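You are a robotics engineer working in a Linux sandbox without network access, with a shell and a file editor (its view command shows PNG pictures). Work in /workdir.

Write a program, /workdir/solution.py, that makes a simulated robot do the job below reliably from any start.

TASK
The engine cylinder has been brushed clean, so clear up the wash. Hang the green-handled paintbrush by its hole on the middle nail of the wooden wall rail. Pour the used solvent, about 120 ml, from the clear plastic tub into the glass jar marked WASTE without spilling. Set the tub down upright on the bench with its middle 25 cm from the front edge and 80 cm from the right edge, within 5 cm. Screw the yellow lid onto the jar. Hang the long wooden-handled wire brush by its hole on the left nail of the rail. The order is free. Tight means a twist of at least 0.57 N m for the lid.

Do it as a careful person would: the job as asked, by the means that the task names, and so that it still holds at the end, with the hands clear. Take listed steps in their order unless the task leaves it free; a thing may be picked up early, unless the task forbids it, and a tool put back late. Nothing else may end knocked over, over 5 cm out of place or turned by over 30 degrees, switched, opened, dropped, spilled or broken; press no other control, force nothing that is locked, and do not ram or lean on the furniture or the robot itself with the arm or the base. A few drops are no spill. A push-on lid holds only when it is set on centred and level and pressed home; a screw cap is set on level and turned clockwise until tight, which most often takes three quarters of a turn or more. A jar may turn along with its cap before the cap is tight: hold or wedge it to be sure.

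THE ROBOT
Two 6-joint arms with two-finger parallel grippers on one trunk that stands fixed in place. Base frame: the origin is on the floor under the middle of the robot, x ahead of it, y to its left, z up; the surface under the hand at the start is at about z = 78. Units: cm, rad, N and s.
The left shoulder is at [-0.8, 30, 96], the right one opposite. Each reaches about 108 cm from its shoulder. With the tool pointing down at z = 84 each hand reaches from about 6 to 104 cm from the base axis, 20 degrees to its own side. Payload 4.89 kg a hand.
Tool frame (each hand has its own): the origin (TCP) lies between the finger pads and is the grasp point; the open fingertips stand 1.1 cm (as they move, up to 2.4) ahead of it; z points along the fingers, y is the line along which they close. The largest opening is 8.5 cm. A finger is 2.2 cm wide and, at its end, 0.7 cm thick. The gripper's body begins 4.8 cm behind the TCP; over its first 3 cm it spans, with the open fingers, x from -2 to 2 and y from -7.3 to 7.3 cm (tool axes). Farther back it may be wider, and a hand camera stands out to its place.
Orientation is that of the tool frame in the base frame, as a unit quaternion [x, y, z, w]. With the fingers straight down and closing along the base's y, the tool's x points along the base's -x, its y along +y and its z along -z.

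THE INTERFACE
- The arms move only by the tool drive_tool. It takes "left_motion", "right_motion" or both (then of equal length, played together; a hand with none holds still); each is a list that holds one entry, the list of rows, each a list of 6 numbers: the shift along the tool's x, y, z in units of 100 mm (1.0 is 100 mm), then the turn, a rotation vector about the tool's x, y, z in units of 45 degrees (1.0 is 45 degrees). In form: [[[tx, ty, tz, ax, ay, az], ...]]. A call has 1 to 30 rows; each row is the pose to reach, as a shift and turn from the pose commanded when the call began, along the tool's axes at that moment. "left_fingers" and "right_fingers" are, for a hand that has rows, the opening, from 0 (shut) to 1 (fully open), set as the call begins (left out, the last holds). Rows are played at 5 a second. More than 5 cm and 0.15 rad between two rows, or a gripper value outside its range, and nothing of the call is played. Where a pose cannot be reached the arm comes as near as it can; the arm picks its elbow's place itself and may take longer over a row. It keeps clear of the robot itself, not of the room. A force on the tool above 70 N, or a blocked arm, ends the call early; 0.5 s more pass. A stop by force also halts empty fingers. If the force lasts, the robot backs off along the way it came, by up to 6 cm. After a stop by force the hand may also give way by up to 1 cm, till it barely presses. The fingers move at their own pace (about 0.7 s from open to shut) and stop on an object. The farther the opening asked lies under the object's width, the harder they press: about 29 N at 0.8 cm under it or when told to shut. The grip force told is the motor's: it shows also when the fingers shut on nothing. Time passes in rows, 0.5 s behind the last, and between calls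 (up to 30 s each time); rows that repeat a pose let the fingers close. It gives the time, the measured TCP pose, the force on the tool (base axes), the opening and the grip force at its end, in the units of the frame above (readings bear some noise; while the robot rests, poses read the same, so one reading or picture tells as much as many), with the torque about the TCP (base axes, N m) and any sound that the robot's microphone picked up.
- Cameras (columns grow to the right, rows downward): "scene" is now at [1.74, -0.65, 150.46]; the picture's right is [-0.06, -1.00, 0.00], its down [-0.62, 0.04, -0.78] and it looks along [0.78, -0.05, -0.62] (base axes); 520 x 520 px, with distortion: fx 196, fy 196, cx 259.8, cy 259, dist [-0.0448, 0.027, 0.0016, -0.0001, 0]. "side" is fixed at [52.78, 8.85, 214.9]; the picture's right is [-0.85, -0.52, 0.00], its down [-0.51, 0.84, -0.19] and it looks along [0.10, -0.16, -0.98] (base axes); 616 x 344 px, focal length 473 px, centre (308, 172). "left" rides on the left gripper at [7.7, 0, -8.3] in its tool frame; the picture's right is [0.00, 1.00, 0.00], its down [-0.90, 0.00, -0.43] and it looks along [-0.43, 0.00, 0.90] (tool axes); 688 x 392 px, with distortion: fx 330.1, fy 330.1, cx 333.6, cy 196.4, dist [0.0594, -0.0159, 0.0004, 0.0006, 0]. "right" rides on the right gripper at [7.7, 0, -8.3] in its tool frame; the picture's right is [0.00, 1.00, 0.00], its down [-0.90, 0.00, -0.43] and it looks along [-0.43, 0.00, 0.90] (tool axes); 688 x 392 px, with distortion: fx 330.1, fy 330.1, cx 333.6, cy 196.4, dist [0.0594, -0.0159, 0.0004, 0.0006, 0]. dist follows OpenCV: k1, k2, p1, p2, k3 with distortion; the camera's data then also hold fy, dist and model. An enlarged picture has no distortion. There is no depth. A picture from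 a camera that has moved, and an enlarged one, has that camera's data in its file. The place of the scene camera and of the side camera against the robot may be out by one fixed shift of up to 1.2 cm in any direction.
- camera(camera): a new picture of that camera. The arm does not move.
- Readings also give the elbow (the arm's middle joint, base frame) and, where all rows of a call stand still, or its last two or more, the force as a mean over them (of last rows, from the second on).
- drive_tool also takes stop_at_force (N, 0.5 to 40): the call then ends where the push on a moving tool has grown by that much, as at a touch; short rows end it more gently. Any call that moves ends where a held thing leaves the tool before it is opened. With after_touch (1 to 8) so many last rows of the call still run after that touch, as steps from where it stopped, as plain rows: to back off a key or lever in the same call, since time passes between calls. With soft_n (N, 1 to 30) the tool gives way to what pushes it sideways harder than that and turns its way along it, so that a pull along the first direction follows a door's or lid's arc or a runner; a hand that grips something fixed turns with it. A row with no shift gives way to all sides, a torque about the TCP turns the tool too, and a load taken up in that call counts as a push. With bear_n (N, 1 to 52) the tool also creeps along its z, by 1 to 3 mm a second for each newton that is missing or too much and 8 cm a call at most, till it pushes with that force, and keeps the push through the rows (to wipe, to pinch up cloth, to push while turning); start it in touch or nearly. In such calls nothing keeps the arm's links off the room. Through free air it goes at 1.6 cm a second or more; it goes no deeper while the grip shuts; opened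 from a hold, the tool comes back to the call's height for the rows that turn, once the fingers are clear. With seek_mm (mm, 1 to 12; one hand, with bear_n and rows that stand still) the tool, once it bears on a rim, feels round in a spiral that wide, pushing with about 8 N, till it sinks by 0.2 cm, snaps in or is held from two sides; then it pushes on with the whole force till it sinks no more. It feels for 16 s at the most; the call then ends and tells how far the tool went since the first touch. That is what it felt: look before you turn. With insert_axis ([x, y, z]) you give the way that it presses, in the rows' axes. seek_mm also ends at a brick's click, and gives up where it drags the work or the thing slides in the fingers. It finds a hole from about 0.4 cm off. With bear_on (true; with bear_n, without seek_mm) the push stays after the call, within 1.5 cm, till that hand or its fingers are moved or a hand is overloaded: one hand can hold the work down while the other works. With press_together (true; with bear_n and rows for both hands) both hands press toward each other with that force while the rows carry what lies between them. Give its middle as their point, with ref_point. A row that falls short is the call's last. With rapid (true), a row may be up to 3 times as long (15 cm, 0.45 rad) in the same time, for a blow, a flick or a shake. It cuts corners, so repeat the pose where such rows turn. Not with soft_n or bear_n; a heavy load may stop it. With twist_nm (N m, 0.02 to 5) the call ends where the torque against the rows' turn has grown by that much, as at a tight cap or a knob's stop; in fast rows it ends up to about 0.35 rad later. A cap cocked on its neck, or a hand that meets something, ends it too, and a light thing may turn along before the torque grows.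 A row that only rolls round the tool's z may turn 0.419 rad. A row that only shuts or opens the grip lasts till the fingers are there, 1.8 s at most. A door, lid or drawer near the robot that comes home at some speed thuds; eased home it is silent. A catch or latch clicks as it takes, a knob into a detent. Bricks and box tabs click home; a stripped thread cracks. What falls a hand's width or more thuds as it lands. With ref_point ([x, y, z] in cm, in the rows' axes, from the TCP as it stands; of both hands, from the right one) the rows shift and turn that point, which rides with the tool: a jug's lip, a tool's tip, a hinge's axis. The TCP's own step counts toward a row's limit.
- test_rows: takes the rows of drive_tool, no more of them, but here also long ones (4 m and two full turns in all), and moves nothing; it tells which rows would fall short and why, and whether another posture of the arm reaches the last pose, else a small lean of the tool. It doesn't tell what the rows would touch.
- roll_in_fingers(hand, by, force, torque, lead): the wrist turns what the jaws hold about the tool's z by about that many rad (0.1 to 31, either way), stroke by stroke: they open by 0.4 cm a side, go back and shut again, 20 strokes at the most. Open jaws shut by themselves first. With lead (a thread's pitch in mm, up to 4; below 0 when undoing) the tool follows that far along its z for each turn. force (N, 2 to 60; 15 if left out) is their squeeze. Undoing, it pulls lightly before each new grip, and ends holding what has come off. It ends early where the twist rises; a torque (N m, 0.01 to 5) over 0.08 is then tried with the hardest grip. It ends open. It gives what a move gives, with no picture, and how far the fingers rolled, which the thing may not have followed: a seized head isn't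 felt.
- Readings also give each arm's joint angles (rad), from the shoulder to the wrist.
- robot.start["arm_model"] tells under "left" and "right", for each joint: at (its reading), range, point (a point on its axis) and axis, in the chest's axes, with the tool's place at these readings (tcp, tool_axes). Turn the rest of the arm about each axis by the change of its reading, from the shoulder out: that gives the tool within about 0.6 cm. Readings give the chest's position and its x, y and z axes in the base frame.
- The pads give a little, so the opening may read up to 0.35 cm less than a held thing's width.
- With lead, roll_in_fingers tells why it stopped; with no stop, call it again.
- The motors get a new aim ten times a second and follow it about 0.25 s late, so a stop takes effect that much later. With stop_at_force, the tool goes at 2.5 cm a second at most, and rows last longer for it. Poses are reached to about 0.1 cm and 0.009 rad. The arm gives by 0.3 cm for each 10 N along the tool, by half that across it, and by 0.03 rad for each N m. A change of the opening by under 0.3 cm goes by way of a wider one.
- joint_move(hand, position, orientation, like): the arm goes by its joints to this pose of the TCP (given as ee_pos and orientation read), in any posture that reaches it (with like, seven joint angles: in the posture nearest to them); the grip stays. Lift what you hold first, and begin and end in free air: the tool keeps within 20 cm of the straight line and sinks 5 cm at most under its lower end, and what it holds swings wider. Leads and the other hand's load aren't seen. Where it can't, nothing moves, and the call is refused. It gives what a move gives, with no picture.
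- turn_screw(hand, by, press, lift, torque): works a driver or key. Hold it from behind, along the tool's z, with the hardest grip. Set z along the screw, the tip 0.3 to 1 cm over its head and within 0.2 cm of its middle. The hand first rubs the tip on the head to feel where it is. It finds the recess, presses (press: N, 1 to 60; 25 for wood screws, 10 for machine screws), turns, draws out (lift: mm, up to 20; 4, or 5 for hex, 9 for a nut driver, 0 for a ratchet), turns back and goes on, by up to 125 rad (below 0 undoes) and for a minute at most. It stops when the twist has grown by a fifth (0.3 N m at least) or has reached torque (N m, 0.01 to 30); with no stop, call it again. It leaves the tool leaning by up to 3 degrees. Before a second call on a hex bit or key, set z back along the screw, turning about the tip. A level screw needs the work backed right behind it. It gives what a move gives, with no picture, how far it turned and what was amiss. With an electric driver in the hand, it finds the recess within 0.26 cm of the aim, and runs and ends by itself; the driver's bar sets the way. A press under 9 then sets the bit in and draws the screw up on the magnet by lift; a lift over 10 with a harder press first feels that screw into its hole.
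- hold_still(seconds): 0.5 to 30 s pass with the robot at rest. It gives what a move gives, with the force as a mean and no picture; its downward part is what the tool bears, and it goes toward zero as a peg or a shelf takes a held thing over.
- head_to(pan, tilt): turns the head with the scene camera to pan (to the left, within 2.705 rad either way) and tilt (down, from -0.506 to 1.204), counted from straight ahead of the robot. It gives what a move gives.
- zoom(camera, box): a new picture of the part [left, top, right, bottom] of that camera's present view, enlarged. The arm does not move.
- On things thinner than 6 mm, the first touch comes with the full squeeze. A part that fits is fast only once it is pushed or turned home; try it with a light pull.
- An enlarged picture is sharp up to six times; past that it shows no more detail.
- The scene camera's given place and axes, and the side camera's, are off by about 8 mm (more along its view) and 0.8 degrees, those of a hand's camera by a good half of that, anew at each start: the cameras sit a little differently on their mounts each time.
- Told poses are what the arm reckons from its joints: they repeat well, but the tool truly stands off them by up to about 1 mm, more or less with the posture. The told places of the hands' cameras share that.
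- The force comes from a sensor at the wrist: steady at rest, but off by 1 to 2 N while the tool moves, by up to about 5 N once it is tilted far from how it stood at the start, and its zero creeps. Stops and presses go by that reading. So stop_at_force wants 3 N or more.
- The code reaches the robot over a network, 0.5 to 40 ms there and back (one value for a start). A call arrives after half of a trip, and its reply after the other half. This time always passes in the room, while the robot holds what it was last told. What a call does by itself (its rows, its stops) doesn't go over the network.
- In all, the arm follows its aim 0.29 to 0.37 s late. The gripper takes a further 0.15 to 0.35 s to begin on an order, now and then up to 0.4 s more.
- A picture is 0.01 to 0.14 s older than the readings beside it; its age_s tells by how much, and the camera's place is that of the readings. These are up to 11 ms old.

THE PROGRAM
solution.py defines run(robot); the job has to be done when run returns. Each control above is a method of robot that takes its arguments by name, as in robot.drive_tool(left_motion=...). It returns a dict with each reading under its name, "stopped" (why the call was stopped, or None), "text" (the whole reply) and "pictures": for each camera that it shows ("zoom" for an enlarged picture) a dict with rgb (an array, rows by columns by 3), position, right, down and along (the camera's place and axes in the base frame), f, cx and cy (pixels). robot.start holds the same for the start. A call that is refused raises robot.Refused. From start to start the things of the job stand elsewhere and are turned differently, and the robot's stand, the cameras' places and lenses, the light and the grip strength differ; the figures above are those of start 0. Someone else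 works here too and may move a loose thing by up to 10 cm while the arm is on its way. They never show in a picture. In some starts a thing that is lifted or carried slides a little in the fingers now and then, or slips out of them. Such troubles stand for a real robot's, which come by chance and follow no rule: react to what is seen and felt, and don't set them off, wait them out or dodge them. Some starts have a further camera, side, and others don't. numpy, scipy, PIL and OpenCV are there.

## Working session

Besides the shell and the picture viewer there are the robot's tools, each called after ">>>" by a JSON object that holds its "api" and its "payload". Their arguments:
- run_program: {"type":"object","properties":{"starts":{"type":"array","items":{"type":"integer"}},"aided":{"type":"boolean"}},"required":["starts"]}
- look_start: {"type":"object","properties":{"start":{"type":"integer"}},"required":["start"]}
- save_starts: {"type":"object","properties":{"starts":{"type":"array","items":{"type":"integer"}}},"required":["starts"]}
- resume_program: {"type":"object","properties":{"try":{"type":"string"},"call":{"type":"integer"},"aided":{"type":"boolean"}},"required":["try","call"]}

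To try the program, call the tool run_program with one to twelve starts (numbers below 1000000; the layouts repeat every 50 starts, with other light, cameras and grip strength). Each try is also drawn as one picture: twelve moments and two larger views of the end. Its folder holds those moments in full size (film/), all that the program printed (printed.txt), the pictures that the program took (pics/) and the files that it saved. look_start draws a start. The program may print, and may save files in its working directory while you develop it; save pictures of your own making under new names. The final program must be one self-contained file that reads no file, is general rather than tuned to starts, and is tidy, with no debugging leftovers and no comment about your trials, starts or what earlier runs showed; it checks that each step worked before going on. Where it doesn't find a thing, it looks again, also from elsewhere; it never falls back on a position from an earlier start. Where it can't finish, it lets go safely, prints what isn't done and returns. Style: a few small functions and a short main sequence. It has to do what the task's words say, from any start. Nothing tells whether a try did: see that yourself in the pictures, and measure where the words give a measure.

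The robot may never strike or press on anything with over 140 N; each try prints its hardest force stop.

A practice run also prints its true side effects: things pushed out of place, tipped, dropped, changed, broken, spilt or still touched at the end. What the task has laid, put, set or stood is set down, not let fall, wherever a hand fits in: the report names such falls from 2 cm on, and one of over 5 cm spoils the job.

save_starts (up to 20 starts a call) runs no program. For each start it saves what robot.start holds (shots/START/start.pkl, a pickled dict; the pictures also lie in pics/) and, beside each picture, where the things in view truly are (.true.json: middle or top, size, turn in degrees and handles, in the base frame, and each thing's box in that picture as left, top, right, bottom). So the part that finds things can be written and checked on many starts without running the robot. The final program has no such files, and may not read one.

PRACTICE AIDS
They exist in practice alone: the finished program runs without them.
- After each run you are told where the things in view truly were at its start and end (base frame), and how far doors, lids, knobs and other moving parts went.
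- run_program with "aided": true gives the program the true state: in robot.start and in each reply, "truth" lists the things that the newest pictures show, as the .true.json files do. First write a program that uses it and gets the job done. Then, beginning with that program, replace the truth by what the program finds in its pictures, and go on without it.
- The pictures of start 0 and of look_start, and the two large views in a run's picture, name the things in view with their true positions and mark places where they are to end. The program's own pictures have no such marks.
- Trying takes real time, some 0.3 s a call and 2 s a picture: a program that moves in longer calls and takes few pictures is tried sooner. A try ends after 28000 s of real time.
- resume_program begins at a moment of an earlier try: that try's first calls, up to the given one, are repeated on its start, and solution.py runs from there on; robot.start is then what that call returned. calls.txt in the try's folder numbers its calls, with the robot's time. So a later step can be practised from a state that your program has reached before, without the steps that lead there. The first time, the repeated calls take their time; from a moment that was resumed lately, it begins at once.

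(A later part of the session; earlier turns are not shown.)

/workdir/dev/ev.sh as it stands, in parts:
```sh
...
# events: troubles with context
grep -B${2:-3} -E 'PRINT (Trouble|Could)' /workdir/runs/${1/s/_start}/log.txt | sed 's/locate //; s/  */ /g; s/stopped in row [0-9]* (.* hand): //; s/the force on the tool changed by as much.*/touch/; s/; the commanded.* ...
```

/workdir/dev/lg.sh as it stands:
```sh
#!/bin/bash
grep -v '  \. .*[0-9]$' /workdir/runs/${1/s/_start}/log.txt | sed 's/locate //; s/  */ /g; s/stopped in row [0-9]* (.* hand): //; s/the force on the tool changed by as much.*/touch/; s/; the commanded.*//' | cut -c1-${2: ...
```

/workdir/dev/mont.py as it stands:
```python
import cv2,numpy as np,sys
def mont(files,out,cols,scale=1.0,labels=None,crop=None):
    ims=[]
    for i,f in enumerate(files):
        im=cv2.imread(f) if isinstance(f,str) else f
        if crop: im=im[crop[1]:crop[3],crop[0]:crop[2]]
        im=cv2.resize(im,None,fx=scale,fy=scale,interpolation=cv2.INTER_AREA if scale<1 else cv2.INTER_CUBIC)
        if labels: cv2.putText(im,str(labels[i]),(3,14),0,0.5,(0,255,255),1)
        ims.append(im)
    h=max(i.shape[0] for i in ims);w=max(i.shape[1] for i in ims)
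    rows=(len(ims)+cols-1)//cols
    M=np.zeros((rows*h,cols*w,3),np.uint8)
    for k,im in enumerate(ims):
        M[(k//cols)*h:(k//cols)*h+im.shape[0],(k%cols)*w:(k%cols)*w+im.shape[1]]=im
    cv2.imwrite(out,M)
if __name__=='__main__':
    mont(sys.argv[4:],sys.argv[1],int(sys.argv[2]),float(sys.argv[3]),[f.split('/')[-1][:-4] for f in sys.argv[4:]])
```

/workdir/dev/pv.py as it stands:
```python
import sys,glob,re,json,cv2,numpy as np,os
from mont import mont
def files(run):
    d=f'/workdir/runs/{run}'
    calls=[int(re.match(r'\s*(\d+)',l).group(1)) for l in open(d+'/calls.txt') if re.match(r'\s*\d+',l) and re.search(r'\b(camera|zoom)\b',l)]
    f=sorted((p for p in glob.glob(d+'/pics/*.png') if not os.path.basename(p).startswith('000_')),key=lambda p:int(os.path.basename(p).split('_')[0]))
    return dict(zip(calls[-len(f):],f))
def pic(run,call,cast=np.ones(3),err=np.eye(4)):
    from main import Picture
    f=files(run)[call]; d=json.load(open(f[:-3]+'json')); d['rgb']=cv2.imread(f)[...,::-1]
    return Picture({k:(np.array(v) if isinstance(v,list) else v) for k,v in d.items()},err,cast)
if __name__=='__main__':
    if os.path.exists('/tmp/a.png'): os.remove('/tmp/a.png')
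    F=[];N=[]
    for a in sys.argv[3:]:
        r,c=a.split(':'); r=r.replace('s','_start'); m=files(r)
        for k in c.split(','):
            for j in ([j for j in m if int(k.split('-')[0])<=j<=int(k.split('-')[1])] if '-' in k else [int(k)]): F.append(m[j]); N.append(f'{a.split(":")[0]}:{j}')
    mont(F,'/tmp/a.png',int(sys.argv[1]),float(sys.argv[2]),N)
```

>>> {"api": "run_program", "payload": {"starts": [65,86,87,99,12,62], "aided": true}}

```text
start 65: the program ran to its end; ended at 668 s after 306 calls; force stops 0; side effects: none; picture: runs/034_start65/film.png
truly, at the start (base frame, cm): pale bristled brush middle [84.3, -22.4, 84.1], turned 54.0 degrees; middle nail top [104.5, -2.0, 130.4], turned -90.0 degrees; wash tub middle [89.7, -22.8, 80.7], turned -144.0 degrees; waste jar middle [65.7, -21.1, 84.9], turned 177.0 degrees; wash bench top [67.2, 0.0, 78.0], turned -90.0 degrees; wire brush middle [57.2, 23.2, 80.0], turned 27.0 degrees; left nail top [104.5, 9.0, 130.4], turned -90.0 degrees
truly, at the end (base frame, cm): pale bristled brush middle [104.9, -2.0, 122.7], turned 169.0 degrees; middle nail top [104.5, -2.0, 130.4], turned -90.0 degrees; wash tub middle [51.6, -0.2, 80.7], turned 180.0 degrees; waste jar middle [65.9, -21.1, 84.9], turned 164.0 degrees; wash bench top [67.2, 0.0, 78.0], turned -90.0 degrees; wire brush middle [105.1, 8.8, 117.7], turned 177.0 degrees; left nail top [104.5, 9.0, 130.4], turned -90.0 degrees; vice jaw middle [26.9, -69.0, 85.0], slid to 0.0 (shut 0.0, open 8.0)
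truly, parts that move: parts scale tare button slides from 0 (shut) to 2 (open) mm: -0 at the start, -0 to -0 on the way, -0 at the end; vice jaw slides from 0 (shut) to 80 (open) mm: 0 at the start, 0 to 0 on the way, 0 at the end; top spares chest drawer slides from 0 (shut) to 315 (open) mm: 0 at the start, 0 to 0 on the way, 0 at the end
Trouble with the tub: the right arm did not get through (stopped in row 9 (right hand): the held thing left the tool; the commanded pose is now the me
The wash is cleared up.

start 86: the program ran to its end; ended at 1037 s after 435 calls; force stops 0; side effects: none; picture: runs/034_start86/film.png
truly, at the start (base frame, cm): pale bristled brush middle [79.3, -27.4, 84.1], turned 54.0 degrees; middle nail top [99.5, -7.0, 130.4], turned -90.0 degrees; wash tub middle [84.7, -27.8, 80.7], turned -144.0 degrees; waste jar middle [55.0, -25.0, 84.9], turned -135.0 degrees; wash bench top [62.3, -5.0, 78.0], turned -90.0 degrees; wire brush middle [36.4, 20.8, 80.0], turned -26.0 degrees; left nail top [99.5, 4.0, 130.4], turned -90.0 degrees
truly, at the end (base frame, cm): pale bristled brush middle [99.8, -7.1, 122.7], turned -176.0 degrees; middle nail top [99.5, -7.0, 130.4], turned -90.0 degrees; wash tub middle [47.3, -4.6, 80.7], turned 180.0 degrees; waste jar middle [55.2, -24.8, 84.9], turned -145.0 degrees; wash bench top [62.3, -5.0, 78.0], turned -90.0 degrees; wire brush middle [29.8, 27.5, 79.8], turned -2.0 degrees; left nail top [99.5, 4.0, 130.4], turned -90.0 degrees; parts scale tare button middle [49.9, 59.5, 79.9], slid to -0.0 (shut 0.0, open 0.2); vice jaw middle [22.0, -74.0, 85.0], slid to 0.0 (shut 0.0, open 8.0)
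truly, parts that move: parts scale tare button slides from 0 (shut) to 2 (open) mm: -0 at the start, -0 to -0 on the way, -0 at the end; vice jaw slides from 0 (shut) to 80 (open) mm: 0 at the start, 0 to 0 on the way, 0 at the end; top spares chest drawer slides from 0 (shut) to 315 (open) mm: 0 at the start, 0 to 0 on the way, 0 at the end; second spares chest drawer slides from 0 (shut) to 315 (open) mm: 0 at the start, 0 to 0 on the way, 0 at the end
Trouble with the wire brush: the left arm did not get through (stopped in row 11 (left hand): the held thing left the tool; the commanded pose is now 
Trouble with the wire brush: the grip missed
Could not clear the left hand: the left arm did not get through (stopped in row 3 (left hand): the held thing left the tool; the commanded pose is now
Trouble with the wire brush: the left arm did not get through (a pose was out of reach)
Trouble with the wire brush: the right arm did not get through (a pose was out of reach)
Trouble with the wire brush: the right arm did not get through (a pose was out of reach)
Trouble with the wire brush: the right arm did not get through (a pose was out of reach)
Could not clear the right hand: the right arm did not get through (a pose was out of reach)
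Trouble with the wire brush: the left arm did not get through (stopped in row 4 (left hand): the held thing left the tool; the commanded pose is now t
Could not clear the left hand: the left arm did not get through (a pose was out of reach)
Trouble with the lid: the lid has shifted in the fingers
Not done: hanging the wire brush

start 87: the program ran to its end; ended at 605 s after 276 calls; force stops 0; side effects: none; picture: runs/034_start87/film.png
truly, at the start (base frame, cm): pale bristled brush middle [79.3, -22.4, 84.1], turned 54.0 degrees; middle nail top [99.5, -2.0, 130.4], turned -90.0 degrees; wash tub middle [84.7, -22.8, 80.7], turned -144.0 degrees; waste jar middle [54.9, -24.7, 84.9], turned 49.0 degrees; wash bench top [62.2, 0.0, 78.0], turned -90.0 degrees; wire brush middle [50.8, 28.4, 80.0], turned 155.0 degrees; left nail top [99.5, 9.0, 130.4], turned -90.0 degrees
truly, at the end (base frame, cm): pale bristled brush middle [99.7, -1.9, 122.8], turned 177.0 degrees; middle nail top [99.5, -2.0, 130.4], turned -90.0 degrees; wash tub middle [47.1, 0.0, 80.7], turned -180.0 degrees; waste jar middle [55.3, -24.8, 84.9], turned 44.0 degrees; wash bench top [62.2, 0.0, 78.0], turned -90.0 degrees; wire brush middle [100.7, 9.1, 117.6], turned 176.0 degrees; left nail top [99.5, 9.0, 130.4], turned -90.0 degrees; vice jaw middle [21.9, -69.0, 85.0], slid to 0.0 (shut 0.0, open 8.0)
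truly, parts that move: parts scale tare button slides from 0 (shut) to 2 (open) mm: -0 at the start, -0 to -0 on the way, -0 at the end; vice jaw slides from 0 (shut) to 80 (open) mm: 0 at the start, 0 to 0 on the way, 0 at the end
The wash is cleared up.

start 99: the program ran to its end; ended at 799 s after 352 calls; force stops 0; side effects: none; picture: runs/034_start99/film.png
truly, at the start (base frame, cm): pale bristled brush middle [84.3, -17.4, 84.1], turned 54.0 degrees; middle nail top [104.5, 3.0, 130.4], turned -90.0 degrees; wash tub middle [89.7, -17.8, 80.7], turned -144.0 degrees; waste jar middle [57.3, -36.6, 84.9], turned -12.0 degrees; wash bench top [67.3, 5.0, 78.0], turned -90.0 degrees; wire brush middle [51.0, 26.9, 80.0], turned -155.0 degrees; left nail top [104.5, 14.0, 130.4], turned -90.0 degrees
truly, at the end (base frame, cm): pale bristled brush middle [104.9, 3.1, 122.7], turned 168.0 degrees; middle nail top [104.5, 3.0, 130.4], turned -90.0 degrees; wash tub middle [52.0, 5.1, 80.7], turned -180.0 degrees; waste jar middle [57.5, -36.6, 84.9], turned -17.0 degrees; wash bench top [67.3, 5.0, 78.0], turned -90.0 degrees; wire brush middle [105.0, 14.1, 117.7], turned 179.0 degrees; left nail top [104.5, 14.0, 130.4], turned -90.0 degrees; lid middle [57.5, -36.6, 91.4], turned -17.0 degrees; vice jaw middle [26.9, -64.0, 85.0], slid to 0.0 (shut 0.0, open 8.0)
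truly, parts that move: vice jaw slides from 0 (shut) to 80 (open) mm: 0 at the start, 0 to 0 on the way, 0 at the end; parts scale tare button slides from 0 (shut) to 2 (open) mm: -0 at the start, -0 to -0 on the way, -0 at the end; vice screw bar turns from 0 (shut) to 200 (open) degrees: 0 at the start, 0 to 0 on the way, 0 at the end
Trouble with the lid: the lid has shifted in the fingers
Trouble with the lid: the fingers met something on their way down
The wash is cleared up.

start 12: the program ran to its end; ended at 1495 s after 625 calls; force stops 0; side effects: none; picture: runs/034_start12/film.png
truly, at the start (base frame, cm): pale bristled brush middle [84.3, -27.4, 84.1], turned 54.0 degrees; middle nail top [104.5, -7.0, 130.4], turned -90.0 degrees; wash tub middle [89.7, -27.8, 80.7], turned -144.0 degrees; waste jar middle [55.9, -47.4, 84.9], turned -81.0 degrees; wash bench top [67.3, -5.0, 78.0], turned -90.0 degrees; wire brush middle [68.8, 27.3, 80.0], turned -7.0 degrees; left nail top [104.5, 4.0, 130.4], turned -90.0 degrees
truly, at the end (base frame, cm): pale bristled brush middle [104.7, -6.9, 122.7], turned 177.0 degrees; middle nail top [104.5, -7.0, 130.4], turned -90.0 degrees; wash tub middle [52.9, -3.4, 82.7], turned 157.0 degrees; waste jar middle [56.4, -47.5, 84.9], turned -86.0 degrees; wash bench top [67.3, -5.0, 78.0], turned -90.0 degrees; wire brush middle [57.2, -8.1, 79.4], turned 0.0 degrees; left nail top [104.5, 4.0, 130.4], turned -90.0 degrees; lid middle [56.4, -47.5, 91.4], turned -16.0 degrees; vice jaw middle [27.0, -74.0, 85.0], slid to 0.0 (shut 0.0, open 8.0)
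truly, parts that move: parts scale tare button slides from 0 (shut) to 2 (open) mm: -0 at the start, -0 to -0 on the way, -0 at the end; vice jaw slides from 0 (shut) to 80 (open) mm: 0 at the start, 0 to 0 on the way, 0 at the end; top spares chest drawer slides from 0 (shut) to 315 (open) mm: 0 at the start, 0 to 0 on the way, 0 at the end
Trouble with the wire brush: the hole did not go over the nail
Trouble with the wire brush: the hole did not go over the nail
Trouble with the wire brush: the thing slipped out of the fingers
Could not clear the right hand: the right arm did not get through (stopped in row 2 (left hand): the held thing left the tool; the commanded pose is n
Trouble with the wire brush: it lies on its side
Trouble with the wire brush: the right arm did not get through (stopped in row 10 (right hand): the held thing left the tool; the commanded pose is no
Trouble with the wire brush: it lies on its side
Trouble with the wire brush: it lies on its side
Trouble with the lid: the lid has shifted in the fingers
Trouble with the lid: the lid has shifted in the fingers
Trouble with the lid: the lid has shifted in the fingers
Not done: hanging the wire brush

start 62: the program ran to its end; ended at 646 s after 297 calls; force stops 0; side effects: none; picture: runs/034_start62/film.png
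truly, at the start (base frame, cm): pale bristled brush middle [84.3, -27.4, 84.1], turned 54.0 degrees; middle nail top [104.5, -7.0, 130.4], turned -90.0 degrees; wash tub middle [89.7, -27.8, 80.7], turned -144.0 degrees; waste jar middle [55.9, -47.4, 84.9], turned -81.0 degrees; wash bench top [67.2, -5.0, 78.0], turned -90.0 degrees; wire brush middle [68.8, 27.3, 80.0], turned -7.0 degrees; left nail top [104.5, 4.0, 130.4], turned -90.0 degrees
truly, at the end (base frame, cm): pale bristled brush middle [104.8, -6.9, 122.7], turned 173.0 degrees; middle nail top [104.5, -7.0, 130.4], turned -90.0 degrees; wash tub middle [51.7, -5.5, 80.7], turned 179.0 degrees; waste jar middle [56.1, -47.4, 84.9], turned -89.0 degrees; wash bench top [67.2, -5.0, 78.0], turned -90.0 degrees; wire brush middle [105.3, 3.8, 117.7], turned 180.0 degrees; left nail top [104.5, 4.0, 130.4], turned -90.0 degrees; lid middle [56.1, -47.4, 91.4], turned -18.0 degrees; vice jaw middle [26.9, -74.0, 85.0], slid to 0.0 (shut 0.0, open 8.0)
truly, parts that move: parts scale tare button slides from 0 (shut) to 2 (open) mm: -0 at the start, -0 to -0 on the way, -0 at the end; vice jaw slides from 0 (shut) to 80 (open) mm: 0 at the start, 0 to 0 on the way, 0 at the end; vice screw bar turns from 0 (shut) to 200 (open) degrees: 0 at the start, 0 to 0 on the way, 0 at the end
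The wash is cleared up.
```

```bash
cd /workdir/dev; ./lg.sh 034s86 135 | awk '/STEP the wire/,/STEP the tub/' | grep -v "sight_circle\|hangs" | sed 's/(.inhand., array(/h/; s/PRINT Trouble with/!/; s/the [a-z]* arm did not get through//' | head -70
```

```text
[106] STEP the wire brush
[117] wire brush 13 c 0.79 ok [36.22 20.89 81.4 ] err [-0.18 0.09 -0.5 ] 0.79 0.68 0.43
[120] wire brush 13 c 0.88 ok [36.2 20.97 81.4 ] err [-0.2 0.17 0. ] 0.88 0.68 0.43
[124] ~ wire brush [36.4, 20.8, 82.9] -26.00 0 h[-6.18, -0.08, 0.2 ]))
[125] ~ wire brush [29.4, 27.4, 79.8] -10.00 177
[125] . l 13 t 306.70 [30.97, 23.55, 99.64] F [0.3, -0.1, -0.2] Mz -0.01 gap 0.00 25.90 !! the held thing left the tool
[125] ! the wire brush:  (the held thing left the tool
[139] wire brush 13 c 0.50 NONE [28.68 27.16 81.4 ] err [-0.72 -0.24 -0.5 ] 0.50 0.46 0.40
[142] wire brush 45 c 0.51 ok [28.8 27.13 81.4 ] err [-0.6 -0.27 -0.5 ] 0.51 0.48 0.40
[145] wire brush 13 c 0.71 ok [28.68 27.19 81.4 ] err [-0.72 -0.21 -0.5 ] 0.71 0.62 0.52
[148] ! the wire brush: the grip missed
[150] . l 14 t 370.90 [26.8, 27.41, 82.46] F [1.3, -0.4, -1.0] Mz 0.00 gap 0.00 25.30 !! the held thing left the tool
[150] PRINT Could not clear the left hand:  (the held thing left the tool
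[151] ! the wire brush:  (a pose was out of reach)
[166] wire brush 13 c 0.19 NONE [ 62.41 -16.93 81.4 ] err [ 32.81 -44.23 35.5 ] 0.19 0.17 0.14
[169] wire brush 45 c 0.61 ok [31.68 26.54 78.7 ] err [ 2.08 -0.76 177. ] 0.60 0.61 0.42
[172] wire brush 13 c 0.79 ok [28.87 26.61 81.4 ] err [-0.73 -0.69 -0.5 ] 0.79 0.70 0.51
[175] wire brush 13 c 0.78 ok [28.81 26.59 81.4 ] err [-0.79 -0.71 -0.5 ] 0.78 0.68 0.49
[176] ! the wire brush:  (a pose was out of reach)
[191] wire brush 13 c 0.19 NONE [ 62.33 -17.05 81.4 ] err [ 32.73 -44.35 35. ] 0.19 0.17 0.14
[194] wire brush 45 c 0.61 ok [31.87 26.55 78.7 ] err [ 2.27 -0.75 177. ] 0.60 0.61 0.41
[197] wire brush 13 c 0.80 ok [28.88 26.61 81.4 ] err [-0.72 -0.69 -0.5 ] 0.80 0.69 0.50
[200] wire brush 13 c 0.77 ok [28.81 26.59 81.4 ] err [-0.79 -0.71 -0.5 ] 0.77 0.67 0.50
[201] ! the wire brush:  (a pose was out of reach)
[216] wire brush 13 c 0.18 NONE [ 62.41 -16.93 81.4 ] err [ 32.81 -44.23 35.5 ] 0.18 0.16 0.13
[219] wire brush 45 c 0.61 ok [ 74.26 -25.62 78.7 ] err [ 44.66 -52.92 33.5 ] 0.60 0.61 0.41
[222] wire brush 13 c 0.58 NONE [ 74.24 -25.4 78.7 ] err [ 44.64 -52.7 34. ] 0.54 0.58 0.34
[225] wire brush 45 c 0.60 ok [ 74.53 -25.45 78.7 ] err [ 44.93 -52.75 34.5 ] 0.57 0.60 0.35
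[228] wire brush 13 c 0.58 NONE [ 74.22 -25.36 78.7 ] err [ 44.62 -52.66 34. ] 0.54 0.58 0.34
[231] wire brush 45 c 0.58 ok [ 74.2 -25.47 78.7 ] err [ 44.6 -52.77 34. ] 0.56 0.58 0.34
[234] wire brush 13 c 0.58 ok [ 74.2 -25.41 78.7 ] err [ 44.6 -52.71 34. ] 0.55 0.58 0.34
[237] wire brush 13 c 0.57 NONE [ 74.31 -25.3 78.7 ] err [ 44.71 -52.6 34. ] 0.50 0.57 0.34
[241] wire brush 45 c 0.57 ok [ 74.2 -25.35 78.7 ] err [ 44.6 -52.65 33.5 ] 0.54 0.57 0.34
[244] wire brush 13 c 0.58 NONE [ 74.25 -25.33 78.7 ] err [ 44.65 -52.63 34. ] 0.51 0.58 0.34
[248] wire brush 45 c 0.60 ok [ 74.56 -25.36 78.7 ] err [ 44.96 -52.66 34.5 ] 0.57 0.60 0.35
[251] wire brush 13 c 0.56 NONE [ 74.25 -25.33 78.7 ] err [ 44.65 -52.63 34. ] 0.50 0.56 0.33
[255] wire brush 45 c 0.58 ok [ 74.22 -25.39 78.7 ] err [ 44.62 -52.69 34. ] 0.56 0.58 0.34
[258] wire brush 13 c 0.58 NONE [ 74.36 -25.33 78.7 ] err [ 44.76 -52.63 34.5 ] 0.51 0.58 0.34
[262] wire brush 45 c 0.64 ok [29.32 24.51 81.4 ] err [ -0.28 -2.79 178. ] 0.64 0.59 0.45
[266] wire brush 13 c 0.83 ok [30.38 26.81 81.4 ] err [ 0.78 -0.49 0. ] 0.83 0.75 0.50
[270] ! the wire brush:  (a pose was out of reach)
[271] PRINT Could not clear the right hand:  (a pose was out of reach)
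[283] wire brush 13 c 0.72 ok [29.01 27.07 81.4 ] err [-0.59 -0.23 -0.5 ] 0.72 0.66 0.52
[285] wire brush 13 c 0.70 ok [28.88 27.08 81.4 ] err [-0.72 -0.22 -0.5 ] 0.70 0.63 0.52
[289] . l 9 t 738.20 [26.93, 27.11, 82.18] F [0.4, -0.1, 0.0] Mz -0.02 gap 0.00 25.20 !! the held thing left the tool
[289] ! the wire brush:  (the held thing left the tool
[292] PRINT Could not clear the left hand:  (a pose was out of reach)
[292] STEP the tub
```

```bash
cd /workdir/dev; ./lg.sh 034s12 135 | awk '/STEP the wire/,/STEP the tub/' | grep -v "hangs" | sed 's/(.inhand., array(/h/; s/PRINT Trouble with/!/; s/the [a-z]* arm did not get through//' | head -60
```

```text
[103] STEP the wire brush
[106] # sight_circle 0.72 1.07
[108] # sight_circle 0.74 1.07
[114] wire brush 13 c 0.85 ok [68.74 27.39 81.4 ] err [-0.06 0.09 0. ] 0.85 0.73 0.44
[117] wire brush 13 c 0.91 ok [68.69 27.45 81.4 ] err [-0.11 0.15 0. ] 0.91 0.71 0.44
[121] ~ wire brush [68.8, 27.4, 83.0] -8.00 0 h[-6.03, -0.04, 1.2 ]))
[122] ~ wire brush [68.8, 27.3, 102.0] -8.00 0 h[-5.97, -0.15, 1.23]))
[123] ~ wire brush [67.8, 18.4, 115.9] -7.00 0 h[-6.08, -0.03, 1.29]))
[124] ~ wire brush [78.3, 16.4, 124.9] 91.00 75 h[-6.01, 0.09, 2. ]))
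[125] ~ wire brush [80.5, 14.2, 125.3] 86.00 85 h[-5.9 , 0.07, 2.09]))
[126] ~ wire brush [94.1, 12.7, 128.9] 86.00 85 h[-5.84, 0.08, 2.05]))
[127] # sight_circle 0.35 0.86
[128] ~ wire brush [100.2, 13.2, 123.4] 65.00 97 h[-5.89, 0.04, 2.06]))
[129] # sight_circle 0.62 1.00
[130] ~ wire brush [99.4, 8.3, 120.0] 65.00 97 h[-5.94, 0.09, 2.08]))
[131] # sight_circle 0.83 1.00
[132] ~ wire brush [102.8, 10.5, 121.0] 66.00 97 h[-5.85, 0.14, 2.06]))
[133] # sight_circle 0.40 1.25
[135] ~ wire brush [104.4, 10.2, 121.2] 75.00 92 h[-5.89, 0.1 , 1.39]))
[135] . l 22 t 330.20 [101.62, 7.58, 125.89] F [-0.3, 1.9, -0.4] Mz -0.34 gap 2.08 32.40 !! touch
[136] . l 14 t 331.20 [101.63, 7.57, 125.88] F [-1.1, 2.4, 0.0] Mz -0.31 gap 2.08 32.80 !! touch
[137] # sight_circle 0.56 0.95
[137] # thread [-1.5 -0.1 0.47] [6.33 0.03 0.41] [-0. -0.8 0.25]
[138] ~ wire brush [99.2, 11.2, 121.1] 109.00 76 h[-5.91, 0.12, 1.4 ]))
[139] ~ wire brush [80.1, 14.2, 125.5] 92.00 82 h[-5.7 , 0.17, 1.75]))
[140] ~ wire brush [93.8, 12.8, 129.1] 92.00 82 h[-5.69, 0.12, 1.77]))
[141] # sight_circle 0.40 0.88
[142] ~ wire brush [100.3, 14.3, 124.1] 74.00 91 h[-5.75, 0.07, 1.73]))
[143] # sight_circle 0.56 1.00
[144] ~ wire brush [99.1, 9.8, 120.3] 74.00 91 h[-5.72, 0.12, 1.68]))
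[145] # sight_circle 0.82 1.00
[146] ~ wire brush [102.6, 11.7, 121.5] 74.00 91 h[-5.74, 0.12, 1.7 ]))
[147] # sight_circle 0.54 1.13
[152] ~ wire brush [104.9, 11.4, 121.3] 80.00 88 h[-5.75, 0.08, 1.29]))
[152] . l 18 t 360.30 [102.26, 8.49, 125.69] F [-1.2, 2.9, -1.2] Mz -0.40 gap 2.04 33.80 !! touch
[153] . l 14 t 362.10 [102.93, 8.49, 125.53] F [-0.3, 5.1, -3.5] Mz -0.46 gap 2.04 33.10 !! touch
[154] # sight_circle 0.71 0.95
[154] # thread [ 0.6 -0.07 0.02] [6.55 0.05 1.15] [-0.03 -7.01 0.48]
[155] ~ wire brush [99.9, 12.1, 121.8] 101.00 77 h[-5.73, 0.04, 1.02]))
[155] ! the wire brush: the hole did not go over the nail
[157] ~ wire brush [84.8, 12.1, 121.8] 101.00 77 h[-5.72, 0.08, 1.02]))
[158] ~ wire brush [70.0, 27.1, 104.4] 2.00 9 h[-5.61, 0.04, 1.1 ]))
[159] ~ wire brush [68.4, 27.5, 102.3] -7.00 3 h[-5.57, 0.03, 1.11]))
[160] ~ wire brush [68.3, 27.5, 88.8] -7.00 1 h[-5.55, 0.02, 1.62]))
[161] ~ wire brush [68.3, 27.5, 81.8] -7.00 1 h[-5.55, -0.01, 1.63]))
[162] ~ wire brush [68.3, 27.5, 80.0] -7.00 0 h[-5.52, 0.01, 1.46]))
[162] . l 25 t 391.60 [63.03, 28.13, 82.1] F [1.5, -0.1, 0.1] Mz 0.02 gap 2.04 32.40 !! touch
[169] # sight_circle 0.71 1.05
[171] # sight_circle 0.75 1.07
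[177] wire brush 13 c 0.85 ok [68.2 27.6 81.4] err [-0.1 0.1 0.5] 0.85 0.74 0.45
[180] wire brush 13 c 0.90 ok [68.21 27.67 81.4 ] err [-0.09 0.17 0.5 ] 0.90 0.72 0.44
[184] ~ wire brush [68.3, 27.5, 83.0] -7.00 0 h[-6.01, -0.11, 1.26]))
[185] ~ wire brush [68.3, 27.5, 102.0] -7.00 0 h[-6.01, -0.1 , 1.27]))
[186] ~ wire brush [67.7, 18.4, 115.9] -7.00 0 h[-5.95, -0.09, 1.34]))
[187] ~ wire brush [78.9, 15.8, 124.9] 90.00 78 h[-6.01, 0.11, 2.05]))
[188] ~ wire brush [80.5, 14.3, 125.2] 86.00 85 h[-6.01, 0.08, 2.06]))
[189] ~ wire brush [94.2, 12.8, 128.8] 86.00 85 h[-6.01, 0.13, 2.09]))
[190] # sight_circle 0.34 0.82
[191] ~ wire brush [100.8, 13.0, 123.5] 56.00 101 h[-5.98, 0.08, 2.13]))
[192] # sight_circle 0.67 1.00
```

```bash
cd /workdir/dev; python3 pv.py 8 0.3 034s12:127,133,137,141,147,154,190-198 034s62:120-140 | tail -1; for s in 62 65 87 99; do ./lg.sh 034s$s | awk '/STEP the paint/,/STEP the tub/' | grep "sight_circle\|thread" | sed 's/# sight_circle//' | tr '\n' ' '; echo; echo; done
```

```text
[66]  0.72 1.02 [68]  0.75 1.02 [87]  0.89 1.00 [89]  0.72 1.00 [91]  0.58 1.00 [93]  0.86 1.02 [97]  0.63 1.02 [97] # thread [ 2.39 0.05 -0.43] [7.04 0.03 2.39] [-0.01 -5.07 0.27] [109]  0.76 1.02 [111]  0.77 1.02 [130]  0.34 0.80 [132]  0.71 1.00 [134]  0.86 1.00 [136]  0.38 1.25 [141]  0.61 0.92 [141] # thread [-1.02 -0.17 0.53] [6.06 0.07 1.06] [-0.04 -7.66 0.63] [145]  0.45 0.92 [147]  0.57 1.00 [149]  0.77 1.00 [151]  0.70 1.00 [154]  0.74 1.00 [154] # thread [ 2.55 0.06 -0.43] [5.99 0.08 1.89] [ -0.09 -15.04 0.7 ] 

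[64]  0.73 1.02 [66]  0.75 1.02 [85]  0.90 1.02 [87]  0.75 1.00 [89]  0.50 1.00 [91]  0.86 1.02 [94]  0.63 1.02 [94] # thread [ 2.34 -0.02 -0.43] [7.03 0.05 2.13] [-0.01 -2.96 0.4 ] [106]  0.75 1.02 [108]  0.79 1.02 [127]  0.35 0.82 [129]  0.67 1.00 [131]  0.83 1.00 [133]  0.54 1.05 [137]  0.63 1.07 [137] # thread [ 0.82 0.05 -0.21] [ 6.28 -0. 1.52] [ 0.01 -20.68 -0.04] [141]  0.45 0.92 [143]  0.61 1.00 [145]  0.75 1.00 [147]  0.78 1.00 [152]  0.74 1.00 [152] # thread [ 2.55 0.01 -0.47] [ 6.47 -0. 0.75] [ 0. -13.54 -0.01] 

[64]  0.71 1.02 [66]  0.73 1.05 [85]  0.85 1.00 [87]  0.71 1.00 [89]  0.58 1.00 [91]  0.85 1.00 [94]  0.71 1.05 [94] # thread [ 2.06 -0.02 -0.4 ] [6.87 0.11 2.67] [-0.06 -7.67 0.91] [106]  0.72 1.07 [108]  0.72 1.07 [126]  0.37 0.88 [128]  0.71 1.00 [130]  0.74 1.00 [132]  0.43 1.13 [136]  0.61 0.97 [136] # thread [ 2.73 0.05 -0.33] [6.14 0.17 0.02] [-0.11 -7.98 1.54] 

[64]  0.67 1.10 [66]  0.70 1.10 [101]  0.87 1.00 [103]  0.56 1.00 [105]  0.71 1.00 [107]  0.83 1.02 [112]  0.74 1.02 [112] # thread [ 2.36 0.02 -0.39] [6.67 0.08 2.41] [-0.03 -5.13 0.72] [124]  0.69 1.10 [126]  0.72 1.10 [146]  0.24 1.13 [148]  0.37 1.00 [150]  0.45 1.00 [152]  0.35 0.86 [156]  0.33 0.97 [156] # thread [ 0.77 0.05 -0.3 ] [4.85 0. 0.07] [-0.01 -7.18 0.13] [160]  0.27 1.16 [162]  0.41 1.00 [164]  0.45 1.00 [166]  0.36 1.00 [172]  0.35 1.05 [172] # thread [ 2.07 0.07 -0.7 ] [ 5.6 0.08 -1.29] [0.03 5.06 0.76] 
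```

View /tmp/a.png

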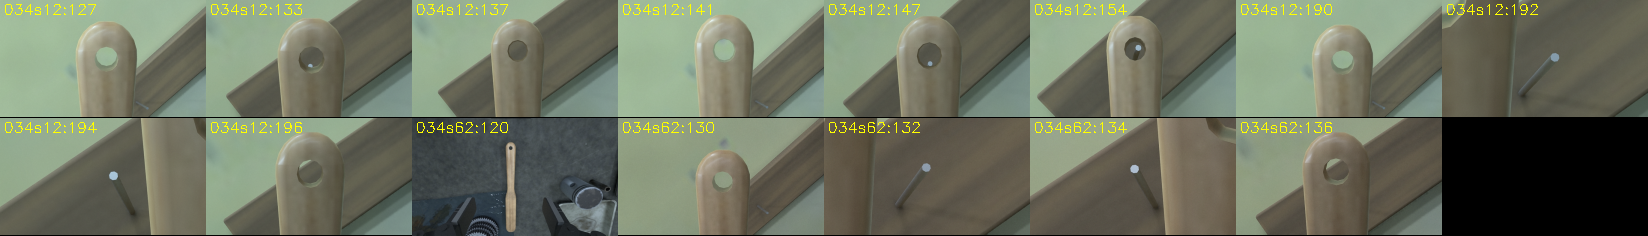

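```bash
cd /workdir/dev; python3 pv.py 4 0.62 034s62:145,151 034s99:146,152 034s87:85,91,126,132 | tail -1; for s in 62 65 87 99; do ./lg.sh 034s$s | awk '/STEP the wire/,/STEP the tub/' | grep "~ wire.*inhand" | sed 's/ ~.*array(//; s/))//; s/ //g' | head -12| tr '\n' ' '; echo; done
```

```text
[124][-6.27,-0.06,1.3] [125][-6.26,-0.08,1.34] [126][-6.26,-0.05,1.34] [127][-6.34,-0.1,1.38] [128][-6.35,-0.11,1.37] [129][-6.39,0.01,1.41] [131][-6.3,-0.,1.35] [133][-6.31,0.03,1.31] [135][-6.32,0.02,1.18] [137][-6.31,-0.01,1.06] [139][-6.3,0.05,0.09] [142][-6.25,0.08,0.04] 
[121][-6.48,0.09,0.19] [122][-6.49,0.07,0.11] [123][-6.43,0.06,0.19] [124][-6.48,0.07,0.2] [125][-6.48,0.07,0.13] [126][-6.47,0.04,0.19] [128][-6.22,-0.01,0.25] [130][-5.93,-0.04,-0.01] [132][-5.89,-0.05,-0.02] [135][-5.9,0.03,-0.18] [136][-5.83,0.01,-0.84] [138][-5.89,0.02,-0.87] 
[121][-6.24,-0.08,0.22] [122][-6.24,0.02,0.23] [123][-6.26,-0.04,0.2] [124][-6.27,-0.03,0.19] [125][-6.19,-0.04,0.2] [127][-6.18,0.,0.25] [129][-6.28,0.01,0.22] [131][-6.21,-0.06,0.19] [134][-6.25,0.03,0.18] [135][-6.23,0.02,-0.18] [137][-6.48,1.44,-0.87] [138][-6.28,2.64,-0.99] 
[139][-6.14,0.01,1.3] [140][-5.25,0.01,3.68] [141][-5.24,0.05,3.69] [142][-5.18,0.,3.74] [143][-5.15,-0.04,3.77] [145][-5.48,-0.,3.19] [147][-5.45,0.01,3.13] [149][-5.44,0.04,3.22] [151][-5.51,-0.01,3.2] [154][-5.46,0.02,3.21] [157][-5.48,-0.07,3.23] [158][-5.47,0.04,3.24] 
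```

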